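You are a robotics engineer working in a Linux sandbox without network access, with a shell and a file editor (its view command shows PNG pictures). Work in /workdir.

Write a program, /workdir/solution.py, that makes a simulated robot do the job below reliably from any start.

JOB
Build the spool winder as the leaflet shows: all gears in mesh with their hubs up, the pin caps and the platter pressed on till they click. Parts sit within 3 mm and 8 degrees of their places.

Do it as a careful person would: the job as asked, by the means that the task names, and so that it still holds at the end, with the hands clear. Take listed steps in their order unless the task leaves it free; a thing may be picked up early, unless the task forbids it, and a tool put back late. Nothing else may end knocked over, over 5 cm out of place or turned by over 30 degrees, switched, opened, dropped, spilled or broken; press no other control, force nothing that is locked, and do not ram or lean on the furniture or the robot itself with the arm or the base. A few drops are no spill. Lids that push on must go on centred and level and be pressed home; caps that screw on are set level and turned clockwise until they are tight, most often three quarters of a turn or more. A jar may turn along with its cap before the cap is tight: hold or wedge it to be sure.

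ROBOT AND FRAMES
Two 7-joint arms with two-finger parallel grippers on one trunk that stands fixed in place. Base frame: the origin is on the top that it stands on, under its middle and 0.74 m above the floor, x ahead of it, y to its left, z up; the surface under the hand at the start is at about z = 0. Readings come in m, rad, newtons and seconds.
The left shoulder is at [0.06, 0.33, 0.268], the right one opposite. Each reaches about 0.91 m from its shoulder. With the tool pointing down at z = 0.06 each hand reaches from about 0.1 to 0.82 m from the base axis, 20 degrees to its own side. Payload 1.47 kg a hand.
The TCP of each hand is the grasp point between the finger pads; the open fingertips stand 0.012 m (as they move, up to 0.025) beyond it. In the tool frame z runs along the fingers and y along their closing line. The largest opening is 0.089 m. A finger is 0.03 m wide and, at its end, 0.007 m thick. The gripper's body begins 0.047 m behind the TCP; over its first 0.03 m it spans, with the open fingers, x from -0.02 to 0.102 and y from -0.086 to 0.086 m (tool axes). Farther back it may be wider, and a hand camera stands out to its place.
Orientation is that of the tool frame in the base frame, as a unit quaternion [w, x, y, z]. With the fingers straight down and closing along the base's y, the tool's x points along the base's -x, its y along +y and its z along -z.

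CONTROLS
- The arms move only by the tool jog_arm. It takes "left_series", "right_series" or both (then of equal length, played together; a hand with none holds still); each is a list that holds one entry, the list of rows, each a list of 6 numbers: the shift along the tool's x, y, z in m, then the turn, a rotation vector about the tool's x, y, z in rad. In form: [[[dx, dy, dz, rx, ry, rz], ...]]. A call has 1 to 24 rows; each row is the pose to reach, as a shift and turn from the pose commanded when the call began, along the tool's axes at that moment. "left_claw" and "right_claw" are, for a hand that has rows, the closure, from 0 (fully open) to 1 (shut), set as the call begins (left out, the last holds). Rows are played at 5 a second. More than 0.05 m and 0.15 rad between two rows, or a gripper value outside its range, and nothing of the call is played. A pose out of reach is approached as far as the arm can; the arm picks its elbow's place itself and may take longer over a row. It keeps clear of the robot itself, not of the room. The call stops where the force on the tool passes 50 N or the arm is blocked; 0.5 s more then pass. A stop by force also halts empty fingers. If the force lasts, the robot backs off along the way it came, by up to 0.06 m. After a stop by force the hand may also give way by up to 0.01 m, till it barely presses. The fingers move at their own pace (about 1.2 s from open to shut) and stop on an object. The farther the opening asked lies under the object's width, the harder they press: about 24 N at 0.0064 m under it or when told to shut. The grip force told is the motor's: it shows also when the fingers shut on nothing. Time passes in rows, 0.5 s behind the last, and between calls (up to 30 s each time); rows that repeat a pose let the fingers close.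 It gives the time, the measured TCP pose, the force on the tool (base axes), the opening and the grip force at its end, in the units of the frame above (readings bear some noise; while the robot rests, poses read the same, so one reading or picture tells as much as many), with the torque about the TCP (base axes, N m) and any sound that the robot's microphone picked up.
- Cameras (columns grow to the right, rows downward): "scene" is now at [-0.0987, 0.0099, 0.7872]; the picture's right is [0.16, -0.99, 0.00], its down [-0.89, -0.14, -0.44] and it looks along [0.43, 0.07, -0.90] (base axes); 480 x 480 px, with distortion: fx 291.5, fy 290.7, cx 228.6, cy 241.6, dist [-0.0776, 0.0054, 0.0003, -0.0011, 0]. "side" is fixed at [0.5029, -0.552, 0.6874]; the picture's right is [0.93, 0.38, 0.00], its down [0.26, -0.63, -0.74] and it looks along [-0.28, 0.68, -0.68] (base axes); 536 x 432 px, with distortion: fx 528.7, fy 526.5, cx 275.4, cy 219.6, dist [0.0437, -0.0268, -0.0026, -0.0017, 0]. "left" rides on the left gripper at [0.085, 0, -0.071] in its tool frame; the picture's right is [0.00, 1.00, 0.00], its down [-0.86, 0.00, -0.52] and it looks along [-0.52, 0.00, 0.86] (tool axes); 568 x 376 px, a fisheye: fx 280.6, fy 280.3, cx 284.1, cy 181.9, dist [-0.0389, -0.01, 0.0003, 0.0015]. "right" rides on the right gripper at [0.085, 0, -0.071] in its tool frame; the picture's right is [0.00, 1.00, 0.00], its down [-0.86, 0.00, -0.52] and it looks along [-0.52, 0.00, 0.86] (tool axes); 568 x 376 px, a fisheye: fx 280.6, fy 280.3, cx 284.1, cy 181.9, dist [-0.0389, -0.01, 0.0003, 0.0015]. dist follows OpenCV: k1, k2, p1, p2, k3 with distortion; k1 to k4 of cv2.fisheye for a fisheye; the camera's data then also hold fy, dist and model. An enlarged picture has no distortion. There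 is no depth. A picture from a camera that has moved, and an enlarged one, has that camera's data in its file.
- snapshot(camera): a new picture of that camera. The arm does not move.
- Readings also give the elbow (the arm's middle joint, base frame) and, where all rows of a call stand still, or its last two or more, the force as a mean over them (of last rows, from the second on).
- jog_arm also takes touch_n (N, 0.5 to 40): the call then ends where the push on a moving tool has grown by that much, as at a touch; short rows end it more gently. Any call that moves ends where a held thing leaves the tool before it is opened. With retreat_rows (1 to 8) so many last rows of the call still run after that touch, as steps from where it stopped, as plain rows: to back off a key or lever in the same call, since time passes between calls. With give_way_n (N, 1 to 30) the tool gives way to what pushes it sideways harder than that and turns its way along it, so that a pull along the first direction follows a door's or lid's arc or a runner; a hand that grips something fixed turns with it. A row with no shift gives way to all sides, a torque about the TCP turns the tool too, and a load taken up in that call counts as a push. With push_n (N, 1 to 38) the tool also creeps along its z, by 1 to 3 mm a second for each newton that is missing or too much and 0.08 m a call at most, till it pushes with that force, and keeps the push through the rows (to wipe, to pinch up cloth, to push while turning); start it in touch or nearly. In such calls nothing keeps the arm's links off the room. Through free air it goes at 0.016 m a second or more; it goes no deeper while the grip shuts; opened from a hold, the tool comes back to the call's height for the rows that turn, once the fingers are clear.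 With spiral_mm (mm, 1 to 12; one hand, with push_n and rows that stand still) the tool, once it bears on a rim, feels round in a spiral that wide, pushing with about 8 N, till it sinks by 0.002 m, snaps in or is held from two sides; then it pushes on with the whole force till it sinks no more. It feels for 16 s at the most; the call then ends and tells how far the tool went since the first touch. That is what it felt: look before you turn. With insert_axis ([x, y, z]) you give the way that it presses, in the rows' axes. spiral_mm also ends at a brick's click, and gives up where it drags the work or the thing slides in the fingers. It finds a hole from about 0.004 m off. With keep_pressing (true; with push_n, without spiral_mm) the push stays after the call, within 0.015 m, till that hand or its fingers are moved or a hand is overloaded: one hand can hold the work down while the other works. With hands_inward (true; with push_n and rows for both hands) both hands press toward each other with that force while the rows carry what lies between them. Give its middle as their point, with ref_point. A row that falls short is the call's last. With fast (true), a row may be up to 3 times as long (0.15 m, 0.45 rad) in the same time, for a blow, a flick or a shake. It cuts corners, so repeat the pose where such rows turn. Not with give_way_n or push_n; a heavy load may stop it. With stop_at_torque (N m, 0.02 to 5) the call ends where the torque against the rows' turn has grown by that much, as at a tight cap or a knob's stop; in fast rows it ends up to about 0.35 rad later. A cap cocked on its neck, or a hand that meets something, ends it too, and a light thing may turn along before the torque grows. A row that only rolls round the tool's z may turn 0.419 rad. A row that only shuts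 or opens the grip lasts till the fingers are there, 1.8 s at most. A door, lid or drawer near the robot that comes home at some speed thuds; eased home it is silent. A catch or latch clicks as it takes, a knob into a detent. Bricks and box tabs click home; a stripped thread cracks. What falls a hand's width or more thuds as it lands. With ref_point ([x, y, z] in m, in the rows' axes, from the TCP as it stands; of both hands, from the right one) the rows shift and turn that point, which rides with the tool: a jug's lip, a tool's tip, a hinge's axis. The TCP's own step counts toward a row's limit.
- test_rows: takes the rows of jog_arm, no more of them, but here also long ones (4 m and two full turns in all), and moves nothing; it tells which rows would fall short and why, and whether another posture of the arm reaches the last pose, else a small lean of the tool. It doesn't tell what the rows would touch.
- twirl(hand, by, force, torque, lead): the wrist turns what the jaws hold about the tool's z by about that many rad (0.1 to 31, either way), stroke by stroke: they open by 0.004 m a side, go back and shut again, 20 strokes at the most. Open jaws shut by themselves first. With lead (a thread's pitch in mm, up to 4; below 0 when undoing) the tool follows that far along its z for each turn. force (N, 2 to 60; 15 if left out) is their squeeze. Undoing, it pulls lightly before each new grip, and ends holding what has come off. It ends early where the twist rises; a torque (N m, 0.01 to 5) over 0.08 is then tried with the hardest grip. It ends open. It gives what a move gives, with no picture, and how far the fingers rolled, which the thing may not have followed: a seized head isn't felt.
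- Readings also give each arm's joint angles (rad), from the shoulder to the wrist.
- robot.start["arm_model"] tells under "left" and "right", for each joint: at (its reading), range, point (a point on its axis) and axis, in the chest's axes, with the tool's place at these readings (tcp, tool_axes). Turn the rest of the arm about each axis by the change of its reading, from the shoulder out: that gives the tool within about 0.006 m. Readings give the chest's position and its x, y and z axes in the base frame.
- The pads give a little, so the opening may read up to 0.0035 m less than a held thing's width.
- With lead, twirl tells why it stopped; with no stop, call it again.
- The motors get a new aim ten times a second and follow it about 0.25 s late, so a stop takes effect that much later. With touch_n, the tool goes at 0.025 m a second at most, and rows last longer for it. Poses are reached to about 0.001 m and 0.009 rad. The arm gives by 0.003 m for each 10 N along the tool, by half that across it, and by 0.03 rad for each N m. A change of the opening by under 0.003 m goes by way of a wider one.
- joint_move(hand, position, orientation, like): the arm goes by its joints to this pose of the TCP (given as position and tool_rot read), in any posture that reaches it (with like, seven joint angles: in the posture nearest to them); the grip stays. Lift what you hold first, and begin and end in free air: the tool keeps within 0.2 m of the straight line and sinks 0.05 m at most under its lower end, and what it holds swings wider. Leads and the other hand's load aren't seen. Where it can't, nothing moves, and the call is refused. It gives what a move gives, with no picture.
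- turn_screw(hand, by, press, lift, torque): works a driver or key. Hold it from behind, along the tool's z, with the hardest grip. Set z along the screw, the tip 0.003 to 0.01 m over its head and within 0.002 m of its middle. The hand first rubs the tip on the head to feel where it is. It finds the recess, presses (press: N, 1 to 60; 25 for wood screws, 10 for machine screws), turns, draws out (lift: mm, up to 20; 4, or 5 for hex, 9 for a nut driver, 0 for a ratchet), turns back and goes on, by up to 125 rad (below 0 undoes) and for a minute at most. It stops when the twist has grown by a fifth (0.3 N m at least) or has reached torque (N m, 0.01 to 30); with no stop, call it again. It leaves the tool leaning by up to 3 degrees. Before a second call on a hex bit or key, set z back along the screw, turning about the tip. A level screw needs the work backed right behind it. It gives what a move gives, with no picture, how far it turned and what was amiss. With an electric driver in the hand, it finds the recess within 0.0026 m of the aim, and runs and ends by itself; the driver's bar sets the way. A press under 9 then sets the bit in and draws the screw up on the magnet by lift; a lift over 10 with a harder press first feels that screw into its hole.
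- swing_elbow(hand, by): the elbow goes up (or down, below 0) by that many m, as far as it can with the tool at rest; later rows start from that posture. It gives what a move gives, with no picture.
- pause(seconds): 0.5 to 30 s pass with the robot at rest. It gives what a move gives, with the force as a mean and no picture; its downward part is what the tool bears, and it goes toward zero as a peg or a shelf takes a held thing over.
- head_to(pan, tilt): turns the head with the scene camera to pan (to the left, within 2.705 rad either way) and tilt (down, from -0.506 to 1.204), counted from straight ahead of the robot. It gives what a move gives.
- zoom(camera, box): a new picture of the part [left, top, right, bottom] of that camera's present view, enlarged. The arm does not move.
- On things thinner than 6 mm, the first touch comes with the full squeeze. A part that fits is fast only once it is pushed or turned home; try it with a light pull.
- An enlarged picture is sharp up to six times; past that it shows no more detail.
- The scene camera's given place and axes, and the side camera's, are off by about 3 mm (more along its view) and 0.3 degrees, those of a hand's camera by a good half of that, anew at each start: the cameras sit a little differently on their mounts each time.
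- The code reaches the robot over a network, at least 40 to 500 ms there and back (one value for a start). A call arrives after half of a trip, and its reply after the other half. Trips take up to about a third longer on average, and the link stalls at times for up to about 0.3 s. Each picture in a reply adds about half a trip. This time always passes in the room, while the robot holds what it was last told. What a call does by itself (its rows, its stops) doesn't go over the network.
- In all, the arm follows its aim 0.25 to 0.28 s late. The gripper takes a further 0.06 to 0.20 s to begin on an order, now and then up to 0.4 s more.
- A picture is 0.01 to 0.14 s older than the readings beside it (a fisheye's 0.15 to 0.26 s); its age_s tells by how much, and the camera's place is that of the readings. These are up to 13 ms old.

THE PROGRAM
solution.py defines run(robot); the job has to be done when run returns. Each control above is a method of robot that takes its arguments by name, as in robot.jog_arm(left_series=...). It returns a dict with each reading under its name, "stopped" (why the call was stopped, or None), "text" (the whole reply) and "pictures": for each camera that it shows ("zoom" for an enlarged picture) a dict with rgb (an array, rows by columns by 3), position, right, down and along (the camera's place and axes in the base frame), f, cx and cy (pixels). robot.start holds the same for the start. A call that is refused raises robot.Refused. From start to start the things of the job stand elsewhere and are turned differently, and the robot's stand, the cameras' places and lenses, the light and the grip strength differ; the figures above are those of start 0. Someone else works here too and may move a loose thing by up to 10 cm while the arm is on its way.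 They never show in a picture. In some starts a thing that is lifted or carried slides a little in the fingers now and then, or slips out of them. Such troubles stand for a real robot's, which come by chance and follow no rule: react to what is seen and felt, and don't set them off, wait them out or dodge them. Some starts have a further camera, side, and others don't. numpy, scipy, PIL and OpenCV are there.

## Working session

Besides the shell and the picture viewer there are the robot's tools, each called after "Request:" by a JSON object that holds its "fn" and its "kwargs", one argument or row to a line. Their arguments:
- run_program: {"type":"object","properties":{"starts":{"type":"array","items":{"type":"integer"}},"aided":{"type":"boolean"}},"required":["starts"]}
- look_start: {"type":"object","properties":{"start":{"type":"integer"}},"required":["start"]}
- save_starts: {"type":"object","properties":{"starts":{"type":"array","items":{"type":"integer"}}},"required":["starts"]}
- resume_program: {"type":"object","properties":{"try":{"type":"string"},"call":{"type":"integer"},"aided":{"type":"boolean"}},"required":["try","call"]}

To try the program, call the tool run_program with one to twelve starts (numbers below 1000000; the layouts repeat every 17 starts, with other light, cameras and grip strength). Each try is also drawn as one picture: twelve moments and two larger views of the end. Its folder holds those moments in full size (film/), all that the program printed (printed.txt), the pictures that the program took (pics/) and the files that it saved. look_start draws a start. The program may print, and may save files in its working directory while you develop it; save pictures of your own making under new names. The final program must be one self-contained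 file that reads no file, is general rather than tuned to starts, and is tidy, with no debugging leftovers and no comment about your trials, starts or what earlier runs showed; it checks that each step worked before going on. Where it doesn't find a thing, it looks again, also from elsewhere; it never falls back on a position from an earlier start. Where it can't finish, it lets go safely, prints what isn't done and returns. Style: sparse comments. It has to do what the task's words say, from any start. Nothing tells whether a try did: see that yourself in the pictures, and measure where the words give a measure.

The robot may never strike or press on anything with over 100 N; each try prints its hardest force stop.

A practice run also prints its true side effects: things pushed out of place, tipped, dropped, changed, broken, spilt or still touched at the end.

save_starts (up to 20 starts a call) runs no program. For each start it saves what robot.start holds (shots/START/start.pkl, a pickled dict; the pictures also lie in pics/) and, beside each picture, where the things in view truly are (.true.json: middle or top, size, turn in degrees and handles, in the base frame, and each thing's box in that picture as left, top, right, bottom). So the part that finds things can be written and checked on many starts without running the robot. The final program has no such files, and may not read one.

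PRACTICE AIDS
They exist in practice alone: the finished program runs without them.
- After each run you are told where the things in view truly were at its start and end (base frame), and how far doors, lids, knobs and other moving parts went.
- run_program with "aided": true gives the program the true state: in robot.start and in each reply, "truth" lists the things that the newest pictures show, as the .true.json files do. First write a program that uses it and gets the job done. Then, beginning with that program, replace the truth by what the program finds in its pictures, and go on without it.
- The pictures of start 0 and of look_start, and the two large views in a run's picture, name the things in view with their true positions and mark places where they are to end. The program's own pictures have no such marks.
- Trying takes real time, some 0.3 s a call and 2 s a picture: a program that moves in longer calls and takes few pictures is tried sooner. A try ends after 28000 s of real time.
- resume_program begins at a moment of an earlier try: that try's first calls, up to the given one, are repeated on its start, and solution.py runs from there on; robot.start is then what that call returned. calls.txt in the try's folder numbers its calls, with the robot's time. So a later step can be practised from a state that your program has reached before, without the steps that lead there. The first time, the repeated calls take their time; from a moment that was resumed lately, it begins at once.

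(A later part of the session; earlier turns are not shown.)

```bash
cd /workdir; cat tools/lg.sh; cat tools/vw.py; grep -n "!!\|== found\|fallen" runs/025_start73/log.txt | cut -c1-230 | sed -n 1,60p
```

```text
#!/bin/sh
# lg.sh START FROM TO [width] -> compact log of the newest try on a start
f=$(ls -d /workdir/runs/*_start$1 | tail -1)
awk -v a=${2:-0} -v b=${3:-9999} '$1+0>=a && $1+0<=b' $f/log.txt | sed -E "s/ +/ /g; s/(left|right)_claw/c/; s/jog_a/j/; s/ 1 \[\] / /" | cut -c1-${4:-200}
import sys,pickle,glob,cv2,numpy as np,argparse
from lib import mont,folder
p=argparse.ArgumentParser();p.add_argument('run');p.add_argument('calls',nargs='*');p.add_argument('-c',type=int,default=4);p.add_argument('-s',type=int,default=450);p.add_argument('-n',action='store_true');p.add_argument('-g',type=float,default=1.2)
a=p.parse_args()
V=pickle.load(open(folder(a.run)+'/views.pkl','rb'))
want=set()
for c in a.calls:
    x=list(map(int,c.split('-')));want|=set(range(x[0],x[-1]+1))
ims=[]
for v in V:
    if want and v['call'] not in want: continue
    im=cv2.imdecode(v['png'],1);k=a.s/im.shape[1];im=cv2.resize(im,None,fx=k,fy=k,interpolation=cv2.INTER_AREA if k<1 else cv2.INTER_CUBIC)
    if not a.n:
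        for m in v['marks']:
            for u in m[3]: im[int((u[1]+.5)*k),int((u[0]+.5)*k)]=(255,0,255)
    cv2.putText(im,'%d '%v['call']+' '.join('%s %.2f'%(m[0][:6],m[2]) for m in v['marks'][:5]),(3,12),0,.42,(0,255,255),1);ims.append(im)
mont(ims,'/workdir/v/m.png',a.c,gain=a.g)
5:  35     8 == found [('sun g', 391, 135, 0), ('plane', 456, 39, 0), ('pin c', 289, 152, 0), ('bush', 360, 75, 0), ('bush', 324, 108, 0), ('plane', 184, 173, 0), ('pin c', 86, 178, 0), ('bush', 236, 149, 0), ('plane', 272, 320, 0
60:  69    75 !! bush: the bush slipped out of the fingers
65:  73    78    fallen bush [492.96 124.44 -14.45] t86 q0.62 True TRUE [354.  74.  10.] y113.0 t0 z0.0
66:  74    78    fallen bush [354.74  72.05   8.67] t179 q0.75 True TRUE [354.  74.  10.] y113.0 t0 z0.0
67:  74    78 == found [('plane', 456, 39, 0), ('pin c', 289, 152, 0), ('bush', 324, 108, 0), ('plane', 184, 173, 0), ('pin c', 86, 178, 0), ('bush', 236, 149, 0), ('plane', 272, 320, 0), ('pin c', 172, 264, 0), ('platt', 366, 531
115: 103   136 !! bush: the bush slipped out of the fingers
120: 107   139    fallen bush [359.93 168.91   5.48] t178 q0.59 True TRUE [360. 170.  10.] y76.0 t0 z0.0
121: 107   139 == found [('plane', 456, 39, 0), ('pin c', 289, 152, 0), ('plane', 184, 173, 0), ('pin c', 86, 178, 0), ('bush', 236, 149, 0), ('plane', 272, 320, 0), ('pin c', 172, 264, 0), ('platt', 366, 531, 0), ('ring ', 83, 49
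302: 222   320 !! planet gear: the left arm declines the way
424: 286   429 !! pin cap: the pin cap slipped out of the fingers
431: 292   438    fallen pin cap [181.98 197.51   6.19] t85 q0.74 True TRUE [181. 198.   9.] y-169.0 t85 z-0.003
432: 292   438 == found [('pin c', 172, 264, 0), ('platt', 366, 531, 0), ('ring ', 83, 493, 0), ('pin c', 182, 202, 9)] (401.0 329.7 0.0 y-171.7 t0.0) missing []
456: 313   486    fallen pin cap [215.43  17.98   5.22] t0 q0.67 True TRUE [214.  19.   6.] y-159.0 t0 z0.0
457: 313   486 == found [('pin c', 172, 264, 0), ('platt', 366, 531, 0), ('ring ', 83, 493, 0), ('pin c', 216, 18, 0)] (401.0 329.7 0.0 y-171.7 t0.0) missing []
517: 346   549 !! pin cap: the pin cap slipped out of the fingers
524: 352   558    fallen pin cap [192.18 243.09   5.46] t180 q0.77 True TRUE [191. 244.   6.] y-107.0 t180 z0.0
525: 352   558 == found [('platt', 366, 531, 0), ('ring ', 83, 493, 0), ('pin c', 192, 243, 12)] (399.6 331.6 0.0 y-171.8 t0.0) missing []
551: 375   615    fallen pin cap [362.34  78.38   9.99] t85 q0.58 True TRUE [361.  80.   9.] y-12.0 t85 z-0.003
552: 375   615 == found [('platt', 366, 531, 0), ('ring ', 83, 493, 0), ('pin c', 361, 73, 9)] (399.6 331.6 0.0 y-171.8 t0.0) missing []
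557: 378   625 !! pin cap: the pin cap is no longer where it was
566: 466   684    fallen pin cap [404.13 357.98  66.05] t88 q0.22 True TRUE [429. 334.  80.] y-63.0 t0 z0.074
567: 467   684    fallen pin cap [362.31 398.33  88.16] t105 q0.39 True TRUE [429. 334.  80.] y-63.0 t0 z0.074
568: 468   684    fallen pin cap [388.07 401.33  85.26] t105 q0.34 True TRUE [429. 334.  80.] y-63.0 t0 z0.074
569: 469   684    fallen pin cap [451.23 431.54  97.89] t103 q0.43 True TRUE [429. 334.  80.] y-63.0 t0 z0.074
570: 469   684 == found [('platt', 366, 531, 0), ('ring ', 83, 493, 0), ('pin c', 457, 432, 99)] (399.6 331.6 0.0 y-171.8 t0.0) missing []
580: 477   718 !! pin cap: the pin cap is no longer where it was
594: 566   780    fallen pin cap [399.37 350.51  78.97] t111 q0.19 True TRUE [429. 334.  80.] y-63.0 t0 z0.074
595: 567   780    fallen pin cap [363.58 371.06  75.94] t117 q0.43 True TRUE [388. 302.  80.] y-46.0 t0 z0.074
596: 567   780 == found [('platt', 366, 531, 0), ('ring ', 83, 493, 0), ('pin c', 363, 376, 79)] (399.6 331.6 0.0 y-171.8 t0.0) missing []
602: 571   801 !! pin cap: the pin cap is no longer where it was
613: 659   858    fallen pin cap [408.58 360.24  60.12] t139 q0.16 True TRUE [429. 334.  80.] y-63.0 t0 z0.074
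614: 660   858    fallen pin cap [362.53 398.24  87.45] t105 q0.39 True TRUE [429. 334.  80.] y-63.0 t0 z0.074
615: 661   858    fallen pin cap [454.96 427.22  84.35] t103 q0.42 True TRUE [429. 334.  80.] y-63.0 t0 z0.074
616: 661   858 == found [('platt', 366, 531, 0), ('ring ', 83, 493, 0), ('pin c', 461, 427, 86)] (399.6 331.6 0.0 y-171.8 t0.0) missing []
626: 669   886 !! pin cap: the pin cap is no longer where it was
640: 759   945    fallen pin cap [411.36 355.86  75.34] t71 q0.12 True TRUE [429. 334.  80.] y-63.0 t0 z0.074
641: 760   945    fallen pin cap [449.45 402.87  69.61] t86 q0.46 True TRUE [429. 334.  80.] y-63.0 t0 z0.074
642: 760   945 == found [('platt', 366, 531, 0), ('ring ', 83, 493, 0), ('pin c', 449, 409, 69)] (399.6 331.6 0.0 y-171.8 t0.0) missing []
647: 763   961 !! pin cap: the pin cap is no longer where it was
656: 846  1015    fallen pin cap [412.6  359.46  47.01] t113 q0.14 True TRUE [429. 334.  80.] y-63.0 t0 z0.074
657: 847  1015    fallen pin cap [423.39 428.96  92.45] t62 q0.30 True TRUE [429. 334.  80.] y-63.0 t0 z0.074
658: 848  1015    fallen pin cap [352.71 386.95  71.37] t80 q0.40 True TRUE [429. 334.  80.] y-63.0 t0 z0.074
659: 849  1015    fallen pin cap [389.22 394.38  75.72] t87 q0.20 True TRUE [429. 334.  80.] y-63.0 t0 z0.074
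660: 850  1015    fallen pin cap [438.29 396.21  70.29] t117 q0.43 True TRUE [429. 334.  80.] y-63.0 t0 z0.074
661: 850  1015 == found [('platt', 366, 531, 0), ('ring ', 83, 493, 0), ('pin c', 444, 397, 73)] (399.6 331.6 0.0 y-171.8 t0.0) missing []
665: 852  1048 !! pin cap: the pin cap is no longer where it was
672: 950  1106    fallen pin cap [417.29 303.    72.  ] t107 q0.23 True TRUE [429. 334.  80.] y-63.0 t0 z0.074
673: 951  1106    fallen pin cap [387.74 376.    62.94] t36 q0.16 False TRUE [429. 334.  80.] y-63.0 t0 z0.074
674: 952  1106    fallen pin cap [461.59 331.96  71.14] t86 q0.43 True TRUE [429. 334.  80.] y-63.0 t0 z0.074
675: 952  1106 == found [('platt', 366, 531, 0), ('ring ', 83, 493, 0), ('pin c', 468, 333, 71)] (399.6 331.6 0.0 y-171.8 t0.0) missing []
684: 959  1134 !! pin cap: the pin cap is no longer where it was
688: 973  1137 == found [('platt', 366, 531, 0), ('ring ', 83, 493, 0), ('pin c', 360, 76, 0)] (399.6 331.6 0.0 y-171.8 t0.0) missing []
698: 980  1152 !! pin cap: the pin cap is no longer where it was
705:1076  1208    fallen pin cap [418.16 355.75  64.69] t92 q0.18 True TRUE [429. 334.  80.] y-63.0 t0 z0.074
706:1077  1208    fallen pin cap [449.94 403.77  69.77] t87 q0.46 True TRUE [429. 334.  80.] y-63.0 t0 z0.074
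707:1077  1208 == found [('platt', 366, 531, 0), ('ring ', 83, 493, 0), ('pin c', 449, 410, 69)] (399.6 331.6 0.0 y-171.8 t0.0) missing []
712:1080  1224 !! pin cap: the pin cap is no longer where it was
717:1084  1232 !! not done: 1 x pin cap
718:1084  1232 !! not done: 1 x ring gear
719:1084  1232 !! not done: 1 x platter
```

```bash
cd /workdir && tools/lg.sh 73 60 75 210; echo; tools/lg.sh 73 94 104 210; echo; tools/lg.sh 73 278 292 210; echo; tools/lg.sh 73 338 380 210
```

```text
 60 62 j l 4 [ 0. -0. -60.7] -> [400.7 329.5 172.3] F [-0.9, 0.5, -0.6] w 0.0209 0.0 q [ 0. -0.4 -0. 2.6 0. 0.9 0.4] 
 61 62 fit base (400.9 330.1 -0.4 y-171.8 t0.0) q0.56
 61 62 fit base (401.1 330.1 0.0 y-171.8 t0.0) q0.56
 61 62 fit sun gear (400.4 330.1 54.0 y56.3 t0.0) q0.37
 61 62 fit sun gear (400.4 330.1 53.8 y56.3 t0.0) q0.37
 61 62 ===== bush
 61 62 == approach left 6.3 (359.6 74.6 34.2 y-30.0 t180.0) [-0.71 -0.18 0. 2.41 0. 0.91 -0.18]
 62 66 joint l -> [359.3 74.3 169.8] F [-0.2, 0.0, -1.0] w 0.0209 0.0 q [ 0.7 -0.2 0. 2.4 -0. 0.9 0.2] 
 63 66 fit bush (357.5 72.7 0.0 y0.0 t0.0) q0.62
 64 68 j l 8 [ -0.91 2.77 117.8 ] {'c': 0.73} -> [357.8 70.2 52.8] F [-0.1, -0.7, -0.8] w 0.0238 0.1 q [ 0.7 0.1 0. 2.5 -0. 0.5 0.2] 
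 65 68 fit bush (358.4 72.7 -0.1 y0.0 t0.0) q0.65
 66 71 j l 5 [ 0.82 -0.47 18. ] {'touch_n': 5} -> [358.6 71.5 34.9] F [0.9, -0.1, 0.6] w 0.0238 0.0 q [ 0.7 0.1 0. 2.5 -0. 0.5 0.2] 
 67 72 j l 1 [0. 0. 0.] {'c': 1.0} -> [358.4 72. 34.4] F [0.6, -0.6, 0.1] w 0.0116 27.6 q [ 0.7 0.1 0. 2.5 -0. 0.5 0.2] 
 68 72 fit bush (358.2 72.0 0.0 y0.0 t0.6) q0.63
 68 72 grasp (-0.2 0.2 34.4 y-30.0 t179.2) [358.11 72.08 10. ] TRUE [356. 74. 10.] y100.0 t0 z0.0
 69 75 j l 7 [ 0. 0. -135.8] -> [358. 73.1 170.1] F [-0.6, -0.7, 0.0] w 0.0 22.4 q [ 0.7 -0.2 0. 2.4 0. 0.9 0.2] stopped in row 7 (left hand): the held thing left the tool; the commanded pose is now the measure
 69 75 !! bush: the bush slipped out of the fingers
 70 77 j l 1 [0. 0. 0.] {'c': 0.81} -> [357.9 73.1 169.9] F [1.5, -0.5, 0.0] w 0.0167 0.0 q [ 0.7 -0.2 0. 2.4 0. 0.9 0.2] 
 70 77 == survey for ['bush']
 70 77 == approach left 0.1 (400.4 30.7 250.0 y-45.0 t180.0) [-0.72 -0.08 0. 1.98 0. 1.24 0.06]
 71 78 joint l -> [400.4 30.3 280.2] F [0.6, -0.3, -0.2] w 0.0167 0.2 q [ 0.7 -0.1 0. 2. 0. 1.2 -0.1] 
 73 78 fallen bush [492.96 124.44 -14.45] t86 q0.62 True TRUE [354. 74. 10.] y113.0 t0 z0.0
 74 78 fallen bush [354.74 72.05 8.67] t179 q0.75 True TRUE [354. 74. 10.] y113.0 t0 z0.0
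 74 78 == found [('plane', 456, 39, 0), ('pin c', 289, 152, 0), ('bush', 324, 108, 0), ('plane', 184, 173, 0), ('pin c', 86, 178, 0), ('bush', 236, 149, 0), ('plane', 272, 320, 0), ('pin c', 172, 264, 0), ('pla
 74 78 ===== bush
 74 78 == approach left 6.3 (355.1 71.8 34.2 y-45.0 t180.0) [-0.72 -0.18 0. 2.42 0. 0.91 0.07]
 75 92 joint l -> [355.5 71.8 170. ] F [0.9, -0.5, 0.3] w 0.0167 0.0 q [ 0.7 -0.2 0. 2.4 0. 0.9 -0.1] 

 94 120 fit base (400.8 329.7 -0.4 y-171.7 t0.0) q0.68
 94 120 fit base (401.1 329.7 0.0 y-171.8 t0.0) q0.67
 94 120 fit sun gear (400.7 329.6 54.0 y56.4 t0.0) q0.39
 94 120 fit bush (429.6 334.0 54.1 y-126.8 t0.0) q0.41
 94 120 ===== bush
 94 120 == approach left 7.0 (323.8 107.7 34.2 y-30.0 t180.0) [-0.7 -0.35 0. 2.57 0. 0.92 -0.18]
 95 124 joint l -> [323.4 106.8 170.4] F [0.3, 0.6, -0.8] w 0.017 0.1 q [ 0.7 -0.4 0. 2.6 0. 0.9 0.2] 
 96 124 fit bush (322.1 106.0 -0.0 y0.0 t0.0) q0.63
 97 127 j l 8 [ -0.6 2.29 117.8 ] {'c': 0.73} -> [321.5 107.5 51.3] F [0.8, 1.1, 0.4] w 0.0241 0.1 q [ 0.7 -0.1 0. 2.7 0. 0.5 0.2] 
 98 127 fit bush (322.0 106.0 -0.1 y0.0 t0.0) q0.65
 99 129 j l 5 [-0.13 0.09 18. ] {'touch_n': 5} -> [321.3 105.9 33.4] F [0.4, -0.7, -0.1] w 0.0241 0.0 q [ 0.7 0. 0. 2.7 -0. 0.4 0.2] 
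 100 131 j l 1 [0. 0. 0.] {'c': 1.0} -> [321.4 105.8 33.6] F [0.2, 0.0, 0.3] w 0.012 27.7 q [ 0.7 0. 0. 2.7 -0. 0.4 0.2] 
 101 131 fit bush (322.0 105.2 0.0 y-0.0 t0.3) q0.66
 101 131 grasp (0.8 0.2 33.6 y-30.0 t179.8) [321.97 105.21 10. ] TRUE [320. 107. 10.] y53.0 t1 z0.0
 102 134 j l 7 [ -0. -0. -135.8] -> [322.3 105.7 169.9] F [-0.2, -0.2, -0.7] w 0.012 27.8 q [ 0.7 -0.4 0.1 2.6 0. 0.9 0.2] 
 102 134 == approach left load 6.3 (389.4 301.3 87.6 y68.2 t179.8) [-0.09 -0.41 0. 2.61 0. 0.93 -1.28]
 103 136 joint l -> [389. 301.2 169.9] F [0.1, 0.3, 0.7] w 0.0 22.7 q [ 0.1 -0.4 -0. 2.6 -0. 0.9 1.3] stopped (left hand): the held thing left the tool; the commanded pose is now the measured one {'heard': 'thu
 103 136 !! bush: the bush slipped out of the fingers
 104 138 j l 1 [0. 0. 0.] {'c': 0.81} -> [388.9 301. 169.8] F [-0.1, 0.3, 0.4] w 0.0169 0.0 q [ 0.1 -0.4 -0. 2.6 -0. 0.9 1.3] 
 104 138 == survey for ['bush']
 104 138 == approach left 0.1 (431.4 343.6 250.0 y45.0 t180.0) [ 0.04 -0.36 0. 2.25 0. 1.25 -0.75]

 278 416 joint r -> [441.6 -94.3 418.7] F [-0.5, 0.0, 0.5] w 0.0889 0.0 q [ 0.1 -0.3 0.4 1.8 -0. 1.3 0.7] 
 279 419 joint r -> [123. 167.8 164.4] F [0.4, 0.7, 0.2] w 0.0889 0.2 q [ 0.3 0.4 1.1 2.1 -0.1 0.9 1.7] 
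 280 419 fit pin cap (83.8 174.4 -0.1 y0.0 t0.0) q0.66
 281 422 j r 9 [ -1.58 4.03 123.2 ] {'c': 0.66} -> [ 88.1 173.5 46.1] F [-0.4, 0.4, 0.6] w 0.0295 0.0 q [ 0.6 0.6 0.9 2.1 -0.3 0.6 1.8] 
 282 422 fit pin cap (83.4 175.2 -0.0 y0.0 t0.0) q0.53
 283 425 j r 5 [-0.57 -0.73 17.16] {'touch_n': 5} -> [ 84. 174.8 30.1] F [1.1, 0.1, -0.6] w 0.0295 0.0 q [ 0.6 0.6 0.8 2.1 -0.3 0.6 1.8] 
 284 426 j r 1 [0. 0. 0.] {'c': 1.0} -> [ 84. 174.8 30.1] F [-0.5, 0.6, 0.3] w 0.018 28.1 q [ 0.6 0.6 0.8 2.1 -0.3 0.6 1.8] 
 285 426 fit pin cap (83.5 172.3 0.0 y-0.0 t0.2) q0.22
 285 426 grasp (8.4 2.5 28.9 y-15.4 t164.2) [ 83.55 172.32 6. ] TRUE [ 83. 175. 6.] y58.0 t0 z0.0
 286 429 j r 7 [ 0. -0. -139.75] -> [118. 166. 160.2] F [-0.2, 0.6, 0.2] w 0.0003 23.0 q [ 0.3 0.3 1.1 2.1 -0. 0.9 1.7] stopped in row 7 (right hand): the held thing left the tool; the commanded pose is now the
 286 429 !! pin cap: the pin cap slipped out of the fingers
 287 430 j r 1 [0. 0. 0.] {'c': 0.74} -> [117.9 165.9 160.1] F [-0.1, -0.4, -0.2] w 0.0227 0.0 q [ 0.3 0.3 1.1 2.1 -0. 0.9 1.7] 
 287 430 == survey for ['pin cap']
 287 430 == approach left 0.6 (160.4 123.6 250.0 y-45.0 t180.0) [-1.12 -0.9 -0. 2.59 0. 1.45 -0.33]
 288 433 joint r -> [ 441. -122.4 434.1] F [0.5, 0.6, -0.5] w 0.0227 0.0 q [ 0.1 -0.4 0.4 1.9 0. 1.3 0.6] 
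 289 435 joint r -> [ 350.5 -329.3 603.3] F [-0.5, 0.0, -0.1] w 0.0227 0.2 q [ 0. -0.7 0. 1.7 -0. 1.6 0. ] 
 290 438 joint l -> [160.1 123.8 280. ] F [-0.4, -0.1, 0.6] w 0.0224 0.0 q [ 1.1 -0.9 0. 2.6 0. 1.4 0.3] 
 292 438 fallen pin cap [181.98 197.51 6.19] t85 q0.74 True TRUE [181. 198. 9.] y-169.0 t85 z-0.003
 292 438 == found [('pin c', 172, 264, 0), ('platt', 366, 531, 0), ('ring ', 83, 493, 0), ('pin c', 182, 202, 9)] (401.0 329.7 0.0 y-171.7 t0.0) missing []
 292 438 == approach right 8.0 (182.4 187.4 32.1 y90.3 t134.2) [-0.47 0.3 1.52 2.88 -0.32 -0.45 -0.29]

 338 536 joint r -> [463. -24.4 408.7] F [-0.1, 0.5, 0.4] w 0.0228 0.0 q [ 0.3 -0.1 0.3 1.7 -0.1 1.3 0.9] 
 339 539 joint r -> [204.8 244.9 164.6] F [-0.4, -0.2, 0.1] w 0.0228 0.1 q [ 0.7 0.5 0.7 1.7 -0.1 1. 1.8] 
 340 539 fit pin cap (167.8 260.6 -0.0 y0.0 t0.0) q0.70
 341 542 j r 9 [ -1.67 5.44 123.23] {'c': 0.66} -> [173.2 258.7 45.9] F [0.1, 0.7, -0.1] w 0.0299 0.0 q [ 0.8 0.7 0.6 1.8 -0.1 0.7 1.9] 
 342 542 fit pin cap (168.0 261.0 0.0 y0.0 t0.0) q0.62
 343 544 j r 5 [-0. -0.47 17. ] {'touch_n': 5} -> [166.8 261.3 29.8] F [-0.9, -0.3, 0.5] w 0.0295 0.1 q [ 0.8 0.7 0.6 1.8 -0.2 0.7 1.9] 
 344 546 j r 1 [0. 0. 0.] {'c': 1.0} -> [167.1 261.2 29.8] F [-0.1, 0.2, -0.2] w 0.018 28.5 q [ 0.8 0.7 0.6 1.8 -0.2 0.7 1.9] 
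 345 546 fit pin cap (167.4 259.5 0.0 y-0.0 t0.1) q0.50
 345 546 grasp (9.4 1.3 28.3 y-31.2 t163.8) [167.4 259.47 6. ] TRUE [167. 261. 6.] y-96.0 t0 z0.0
 346 549 j r 7 [ -0. 0. -139.75] -> [202.5 241.6 165.6] F [0.8, 0.6, -0.5] w 0.0 22.7 q [ 0.7 0.5 0.7 1.7 -0. 1. 1.8] stopped in row 7 (right hand): the held thing left the tool; the commanded pose is now the m
 346 549 !! pin cap: the pin cap slipped out of the fingers
 347 550 j r 1 [0. 0. 0.] {'c': 0.74} -> [202.5 241.7 165.6] F [-0.1, 0.4, 0.0] w 0.0229 0.0 q [ 0.7 0.5 0.7 1.7 -0. 1. 1.8] 
 347 550 == survey for ['pin cap']
 347 550 == approach left 0.4 (244.9 199.2 250.0 y-45.0 t180.0) [-0.62 -0.91 0. 2.6 0. 1.45 0.17]
 348 554 joint r -> [ 483.4 -174.1 486.6] F [-0.7, 0.2, 0.5] w 0.0229 0.2 q [ 0.2 -0.3 0.2 1.7 -0. 1.4 0.6] 
 349 555 joint r -> [ 350.2 -330. 603. ] F [0.1, -0.2, -0.4] w 0.0229 0.0 q [ 0. -0.7 0. 1.7 0. 1.6 -0. ] 
 350 558 joint l -> [244.9 199.7 279.6] F [-0.2, -0.4, -0.1] w 0.0224 0.0 q [ 0.6 -0.9 0. 2.6 0. 1.5 -0.2] 
 352 558 fallen pin cap [192.18 243.09 5.46] t180 q0.77 True TRUE [191. 244. 6.] y-107.0 t180 z0.0
 352 558 == found [('platt', 366, 531, 0), ('ring ', 83, 493, 0), ('pin c', 192, 243, 12)] (399.6 331.6 0.0 y-171.8 t0.0) missing []
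 352 558 == approach right 8.2 (200.7 240.1 28.6 y161.3 t134.2) [ 0.45 0.81 0.62 1.47 0.35 1.24 -2.01]
 353 569 joint l -> [368.1 -58.8 782.3] F [0.2, -0.2, 0.4] w 0.0224 0.0 q [ 0.9 -0.2 0. 1.2 0. 1. -0. ] 
 354 573 joint r -> [297.2 207.5 126.8] F [0.6, -0.2, -0.2] w 0.0229 0.0 q [ 0.4 0.8 0.6 1.5 0.3 1.2 -2. ] 
 355 573 fit pin cap (190.4 245.5 12.0 y-128.9 t179.7) q0.80
 356 576 j r 9 [ 1.84 1.84 124.47] {'c': 0.66} -> [211.5 235.7 41.5] F [-0.2, -0.2, -0.2] w 0.03 0.0 q [ 0.6 0.9 0.6 1.6 0.4 0.9 -2. ] 
 357 576 fit pin cap (190.6 245.3 12.1 y-128.9 t179.7) q0.81
 358 578 j r 5 [-0.14 -0.11 18.67] {'touch_n': 5} -> [200.2 241.7 29.7] F [0.0, -0.2, -0.5] w 0.03 0.1 q [ 0.6 0.9 0.6 1.6 0.4 0.9 -2. ] 
 359 580 j r 1 [0. 0. 0.] {'c': 1.0} -> [200.4 241.7 30. ] F [0.7, -0.1, 0.8] w 0.0181 27.9 q [ 0.6 0.9 0.6 1.6 0.4 0.9 -2. ] 
 360 582 j r 5 [ 14.35 0. -13.93] -> [200.3 242.7 49.1] F [-0.5, -0.3, 0.8] w 0.0181 27.8 q [ 0.6 0.9 0.6 1.6 0.4 0.9 -2. ] 
 361 585 j r 7 [ 0. 0. -121.39] -> [281. 215. 133.4] F [-0.3, 0.1, -0.3] w 0.0181 27.5 q [ 0.5 0.8 0.6 1.5 0.4 1.2 -2. ] 
 361 585 == approach right load 14.8 (354.6 64.8 29.7 y-110.6 t144.5) [ 1.61 -0.37 -0.8 2.86 0.24 -0.03 2.45]
 362 590 joint r -> [ 421.4 -266.9 544.6] F [-0.5, -0.2, -1.0] w 0.0176 28.3 q [ 0.2 -0.6 -0.1 1.9 0.1 1.4 0.3] 
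 363 593 joint r -> [359. 22.9 159.7] F [0.5, -0.6, 0.1] w 0.0176 27.8 q [ 1.3 -0.2 -0.5 2.6 0.3 0.2 1.7] 
 364 595 joint r -> [325.5 -11.8 143.9] F [0.5, -0.8, -0.1] w 0.0176 27.6 q [ 1.6 -0.4 -0.8 2.9 0.2 -0. 2.5] 
 365 597 j r 9 [ -8.72 0.03 128.06] -> [354.9 63.6 45.1] F [-0.2, -1.3, -0.2] w 0.0176 27.6 q [ 3.1 -0.6 -2. 2.5 0.8 -0.4 1.9] 
 366 600 j r 21 [17.43 -0.07 24.42] {'touch_n': 3} -> [353.9 64.6 29.4] F [0.1, -0.5, 0.9] w 0.0176 27.2 q [ 3.1 -0.7 -2. 2.5 0.8 -0.5 1.8] TOUCH 
 367 602 j r 1 [0. 0. 0.] {'c': 0.74} -> [354.8 65.4 29.3] F [-1.1, 0.1, -0.5] w 0.0229 0.2 q [ 3.1 -0.8 -2. 2.5 0.8 -0.5 1.8] 
 368 604 j r 5 [ 0. 0. -20.] -> [350.2 54.1 45.7] F [0.5, -0.6, 0.2] w 0.0229 0.1 q [ 3. -0.7 -2. 2.6 0.8 -0.5 1.8] 
 369 607 j r 7 [ -0. 0. -124.32] -> [324.7 -16. 146.2] F [0.2, -0.6, -0.9] w 0.0229 0.0 q [ 1.4 -0.3 -0.5 2.8 0.9 0. 2. ] 
 369 607 == survey for ['pin cap']
 369 607 == approach left 0.1 (402.4 37.6 250.0 y-45.0 t180.0) [-0.71 -0.09 0. 1.99 0. 1.24 0.08]
 370 609 joint r -> [418.1 -23.3 328.3] F [-1.2, 0.2, -0.1] w 0.0229 0.2 q [ 0.9 -0.4 -0.3 2.4 0.6 0.6 1.3] 
 371 611 joint r -> [ 444.6 -160.6 486.4] F [0.3, 0.6, 0.4] w 0.0229 0.0 q [ 0.5 -0.6 -0.2 2.1 0.3 1.1 0.7] 
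 372 613 joint r -> [ 349.5 -329.4 604. ] F [-0.5, -0.4, 0.6] w 0.0229 0.0 q [-0. -0.7 -0. 1.7 0. 1.6 0. ] 
 373 615 joint l -> [402.2 36.9 280.3] F [0.5, -0.5, 0.2] w 0.0224 0.0 q [ 0.7 -0.1 -0. 2. 0. 1.2 -0.1] 
 375 615 fallen pin cap [362.34 78.38 9.99] t85 q0.58 True TRUE [361. 80. 9.] y-12.0 t85 z-0.003
 375 615 == found [('platt', 366, 531, 0), ('ring ', 83, 493, 0), ('pin c', 361, 73, 9)] (399.6 331.6 0.0 y-171.8 t0.0) missing []
 375 615 == approach left 8.1 (363.7 87.2 32.1 y-99.5 t134.2) [-1.35 -0.51 1.34 2.65 -0.43 0.76 2.01]
 376 623 joint l -> [425.4 136.3 234.7] F [0.0, -0.6, -0.8] w 0.0224 0.1 q [ 1. -0.3 -0.6 2.3 0.2 1. -1.1] 
 377 625 joint l -> [380.5 183.9 128.7] F [0.0, 1.0, 0.5] w 0.0224 0.1 q [ 1.4 -0.5 -1.3 2.7 0.4 0.8 -2. ] 
 378 625 fit pin cap (357.4 65.3 8.9 y41.8 t84.8) q0.21
 378 625 !! pin cap: the pin cap is no longer where it was
 379 628 j l 5 [ 0. 0. -20.] -> [381.9 198. 141.2] F [-0.1, 0.7, 0.3] w 0.0224 0.1 q [ 1.3 -0.5 -1.3 2.6 0.4 0.8 -2. ] 
 380 629 j l 2 [ -0. 0. -30.] -> [384.5 219.8 162.5] F [0.5, 0.3, 0.0] w 0.0224 0.1 q [ 1.2 -0.6 -1.2 2.6 0.3 0.9 -1.9] 
 380 629 == survey for ['pin cap']
```

```bash
cd /workdir && for s in 77 81 70 56 64 60 86 85; do echo "--- $s"; grep "!!\|left the tool\|fallen\|thud" runs/025_start$s/log.txt | sed -E "s/ +/ /g; s/(left|right)_claw/c/; s/jog_a/j/; s/ 1 \[\] / /; s/ q \[[^]]*\]//; s/; the commanded pose is now the measured one//" | cut -c1-190 | head -22; done
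```

```text
--- 77
 185 257 !! pin cap: the pin cap does not sit in the fingers as it did
 187 259 !! pin cap: the pin cap does not sit in the fingers as it did
 197 281 fallen pin cap [ 405.71 -120.61 6.47] t91 q0.67 True TRUE [ 406. -121. 9.] y148.0 t90 z-0.002
 218 326 fallen pin cap [252.68 -73.41 -0.6 ] t23 q0.62 True TRUE [255. -69. 6.] y111.0 t0 z0.0
 221 338 !! pin cap: the pin cap is no longer where it was
 234 353 !! pin cap: the pin cap slipped out of the fingers
 243 371 fallen pin cap [352.69 36.62 70. ] t0 q0.00 True TRUE [232. 43. 6.] y99.0 t0 z0.0
 244 371 fallen pin cap [423.99 -67.67 8.01] t89 q0.64 True TRUE [425. -68. 9.] y135.0 t90 z-0.004
 261 410 fallen pin cap [254.17 -34.49 4.63] t0 q0.71 True TRUE [255. -35. 6.] y-121.0 t0 z0.0
 378 602 !! calls 378 time 602.1 cpu 118 MB 301
--- 81
 235 314 !! pin cap: the pin cap slipped out of the fingers
 244 332 fallen pin cap [532.13 103.71 7.67] t126 q0.46 False TRUE [430. 26. 9.] y-144.0 t90 z-0.002
 245 332 fallen pin cap [425.73 21.28 16.57] t89 q0.69 True TRUE [430. 26. 9.] y-144.0 t90 z-0.002
 257 361 j r 6 [ 14.35 0. -13.93] -> [423.4 34.5 45.5] F [0.1, -0.6, 1.8] w 0.0 22.6 stopped in row 3 (right hand): the held thing left the tool 
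 257 361 !! pin cap: the pin cap slipped out of the fingers
 267 374 fallen pin cap [439.25 29.1 8.96] t88 q0.63 True TRUE [438. 30. 9.] y35.0 t90 z-0.004
 291 416 fallen pin cap [292.69 -7.03 3.64] t6 q0.61 True TRUE [292. -4. 6.] y85.0 t0 z0.0
 309 456 fallen pin cap [441.54 24.02 5.17] t0 q0.67 True TRUE [444. 25. 6.] y59.0 t0 z0.0
 313 466 !! pin cap: the pin cap is no longer where it was
 430 637 !! calls 430 time 636.9 cpu 125 MB 338
--- 70
 74 84 !! bush: the bush did not go on
 231 305 !! pin cap: the pin cap slipped out of the fingers
 240 321 fallen pin cap [ 345.5 -233. 6. ] t0 q0.00 True TRUE [433. -71. 6.] y-58.0 t180 z0.0
 241 321 fallen pin cap [434.63 -70.97 1.38] t177 q0.75 True TRUE [433. -71. 6.] y-58.0 t180 z0.0
 260 367 fallen pin cap [438.95 -61.14 3.91] t0 q0.66 True TRUE [442. -61. 6.] y40.0 t0 z0.0
 377 549 !! calls 377 time 548.8 cpu 110 MB 206
--- 56
 41 24 !! sun gear: the sun gear is no longer where it was
 54 41 joint l -> [394.5 327.3 170. ] F [-0.2, 0.4, -0.8] w 0.0 19.1 stopped (left hand): the held thing left the tool {'heard': 'thud'}
 54 41 !! sun gear: the sun gear slipped out of the fingers
 58 44 fallen sun gear [465.9 251.37 69.04] t98 q0.54 False TRUE [469. 248. 10.] y-145.0 t0 z0.0
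 61 58 fallen sun gear [484.29 248.16 63.88] t89 q0.29 True TRUE [469. 248. 10.] y-145.0 t0 z0.0
 68 80 !! sun gear: the sun gear is no longer where it was
 442 648 !! calls 442 time 648.3 cpu 133 MB 318
--- 64
 38 24 !! sun gear: the sun gear is no longer where it was
 53 43 joint l -> [391.3 298.9 185.9] F [-1.1, 0.2, 0.2] w 0.0002 21.1 stopped (left hand): the held thing left the tool {'heard': 'thud'}
 53 43 !! sun gear: the sun gear slipped out of the fingers
 57 45 fallen sun gear [443.6 357.41 7.6 ] t1 q0.51 True TRUE [444. 357. 10.] y-137.0 t0 z0.0
 109 141 joint l -> [361.8 180.7 184.4] F [0.4, -0.1, 1.4] w 0.0 21.1 stopped (left hand): the held thing left the tool {'heard': 'thud'}
 109 141 !! bush: the bush slipped out of the fingers
 113 144 fallen bush [446.42 55.88 0.82] t84 q0.62 True TRUE [446. 55. 6.] y-130.0 t90 z-0.002
 122 164 !! bush: the fingers missed the bush
 143 207 fallen bush [494. -49. 10.] t0 q0.00 False TRUE [314. 25. 10.] y27.0 t180 z0.0
 144 207 fallen bush [494. 108. 10.] t0 q0.00 True TRUE [319. 109. 10.] y1.0 t0 z0.0
 145 207 fallen bush [434.09 -11.14 12.25] t90 q0.60 True TRUE [314. 25. 10.] y27.0 t180 z0.0
 148 229 !! bush: the bush is no longer where it was
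 406 649 !! calls 406 time 648.6 cpu 128 MB 285
--- 60
 229 334 !! pin cap: the pin cap does not sit in the fingers as it did
 231 335 !! pin cap: the pin cap does not sit in the fingers as it did
 240 353 fallen pin cap [467.32 -72.78 3.34] t6 q0.60 True TRUE [466. -69. 6.] y144.0 t0 z0.0
 259 394 fallen pin cap [ 462.2 -132.67 3.48] t180 q0.60 True TRUE [ 465. -132. 6.] y114.0 t0 z0.0
 263 410 !! pin cap: the pin cap is no longer where it was
 289 436 !! pin cap: the pin cap does not sit in the fingers as it did
 298 455 fallen pin cap [ 462.14 -132.92 4.63] t1 q0.62 True TRUE [ 463. -130. 6.] y-63.0 t0 z0.0
 374 590 !! calls 374 time 590.3 cpu 114 MB 257
--- 86
 271 335 !! pin cap: the pin cap slipped out of the fingers
 272 339 joint l -> [312.2 150.3 170.2] F [0.2, 0.5, 0.7] w 0.0001 22.4 stopped (left hand): the held thing left the tool {'heard': 'thud, thud, thud'}
 272 339 !! pin cap: no hand can get at the place
 307 384 fallen pin cap [356.43 463.96 92.48] t105 q0.50 True TRUE [337. 418. 80.] y-143.0 t0 z0.074
 309 397 !! pin cap: the pin cap is no longer where it was
 393 434 fallen pin cap [351.66 464.68 93.91] t105 q0.51 True TRUE [337. 418. 80.] y-143.0 t0 z0.074
 395 445 !! pin cap: the pin cap is no longer where it was
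 474 475 fallen pin cap [369.03 442.29 80.61] t103 q0.44 True TRUE [337. 418. 80.] y-143.0 t0 z0.074
 478 488 !! pin cap: the pin cap is no longer where it was
 546 523 fallen pin cap [362.51 451.46 75.66] t19 q0.23 True TRUE [337. 418. 80.] y-143.0 t0 z0.074
 547 523 fallen pin cap [329.7 454.3 90.38] t96 q0.33 True TRUE [337. 418. 80.] y-143.0 t0 z0.074
 548 523 fallen pin cap [362.71 406.72 76.3 ] t91 q0.19 True TRUE [337. 418. 80.] y-143.0 t0 z0.074
 549 523 fallen pin cap [399.37 458.99 101.27] t96 q0.40 True TRUE [337. 418. 80.] y-143.0 t0 z0.074
 550 523 fallen pin cap [343.8 373.13 74.22] t88 q0.20 True TRUE [337. 418. 80.] y-143.0 t0 z0.074
 554 559 fallen pin cap [471. -97. 6.] t0 q0.00 True TRUE [173. 213. 6.] y-63.0 t0 z0.0
 555 559 fallen pin cap [538.52 154.86 -5.63] t76 q0.50 True TRUE [337. 418. 80.] y-143.0 t0 z0.074
 559 574 fallen pin cap [230.62 16.14 15.32] t97 q0.48 True TRUE [173. 213. 6.] y-63.0 t0 z0.0
 562 587 !! pin cap: the pin cap is no longer where it was
 636 621 fallen pin cap [356.3 428.24 83.04] t120 q0.45 True TRUE [337. 418. 80.] y-143.0 t0 z0.074
 636 621 !! pin cap: no hand can get at the place
 636 621 !! pin cap: no hand can get at the place
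 651 652 !! pin cap: the pin cap is no longer where it was
--- 85
 303 489 !! platter: the platter is no longer where it was
 314 505 !! platter: the left arm met something
 321 518 !! platter: the left arm met something
 328 530 !! platter: the left arm met something
 357 586 !! calls 357 time 586.3 cpu 92 MB 202
```

```bash
cd /workdir && for r in 019 020 021 022 023 025; do for d in runs/${r}_*; do n=$(grep -c "left the tool" $d/log.txt 2>/dev/null); p=$(grep -c "claw': 1.0" $d/log.txt); echo -n "$(basename $d | sed s/_start/s/):$n/$p "; done; echo; done; grep -n "def pick" -A28 src_023/*.py | cut -c1-170
```

```text
019s34:0/3 019s35:0/13 019s36:0/13 019s37:0/12 019s41:0/9 019s42:0/13 
020s34:0/0 020s35:0/0 
021s35:0/0 
022s51:0/13 022s55:0/13 022s56:0/12 022s57:1/19 022s58:0/14 022s60:0/19 022s61:0/12 022s62:0/13 022s63:0/12 022s64:0/12 022s65:0/13 022s66:0/12 
023s68:0/13 023s69:0/12 023s70:1/13 023s71:0/12 023s72:1/14 023s73:0/9 023s76:0/12 023s77:2/16 023s79:0/12 023s81:0/3 023s82:0/8 023s84:0/13 
025s56:1/16 025s57:0/13 025s60:0/15 025s64:2/17 025s70:0/15 025s72:0/13 025s73:4/22 025s77:0/16 025s81:1/17 025s82:0/13 025s85:0/13 025s86:1/16 
src_023/70_job.py:136:    def pick(self, part, stance):
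src_023/70_job.py-137-        arm, shape, planned = stance.arm, part.shape, origin(part.pose)
src_023/70_job.py-138-
src_023/70_job.py-139-        def goal():
src_023/70_job.py-140-            return shift(origin(part.pose) - planned) @ stance.goal
src_023/70_job.py-141-
src_023/70_job.py-142-        self.approach(stance)
src_023/70_job.py-143-        self.see_part(arm, part, 12 * MM)
src_023/70_job.py-144-        clear = shape.height - shape.grip_height + 8 * MM
src_023/70_job.py-145-        arm.move(goal() @ shift(-Z * clear), step=0.015, opening=shape.grip_width + ROOMY)
src_023/70_job.py-146-        self.see_part(arm, part, 3 * MM)
src_023/70_job.py-147-        arm.move(goal(), step=4 * MM, touch_n=5)
src_023/70_job.py-148-        arm.jog(opening=0)
src_023/70_job.py-149-        if abs(arm.opening - shape.grip_width) > 4 * MM:
src_023/70_job.py-150-            arm.jog(opening=shape.grip_width + ROOMY)
src_023/70_job.py-151-            raise Trouble(f"the fingers missed the {shape.name}")
src_023/70_job.py-152-        self.loose.remove(part)
src_023/70_job.py-153-        arm.load, arm.grasp, arm.grip = part, inverse(arm.pose) @ part.pose, arm.opening
src_023/70_job.py-154-        self.see_load(arm, slide=0)
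src_023/70_job.py-155-        arm.move(above(arm.aim), step=0.02)
src_023/70_job.py-156-        return arm
src_023/70_job.py-157-
src_023/70_job.py-158-    def set_down(self, arm, takers):
src_023/70_job.py-159-        """Stands the load on a free spot where one of some arms can take it up again."""
src_023/70_job.py-160-        shape, room = arm.load.shape, self.room
src_023/70_job.py-161-        grid = np.array(list(product(np.arange(room.near + 0.03, room.far - 0.02, 0.03),
src_023/70_job.py-162-                                     np.arange(room.right + 0.04, room.left - 0.03, 0.03), [0])))
src_023/70_job.py-163-        space = np.min([thing.distance(grid + Z * 5 * MM) for thing in self.things()], 0) - shape.radius
src_023/70_job.py-164-        options = []
```

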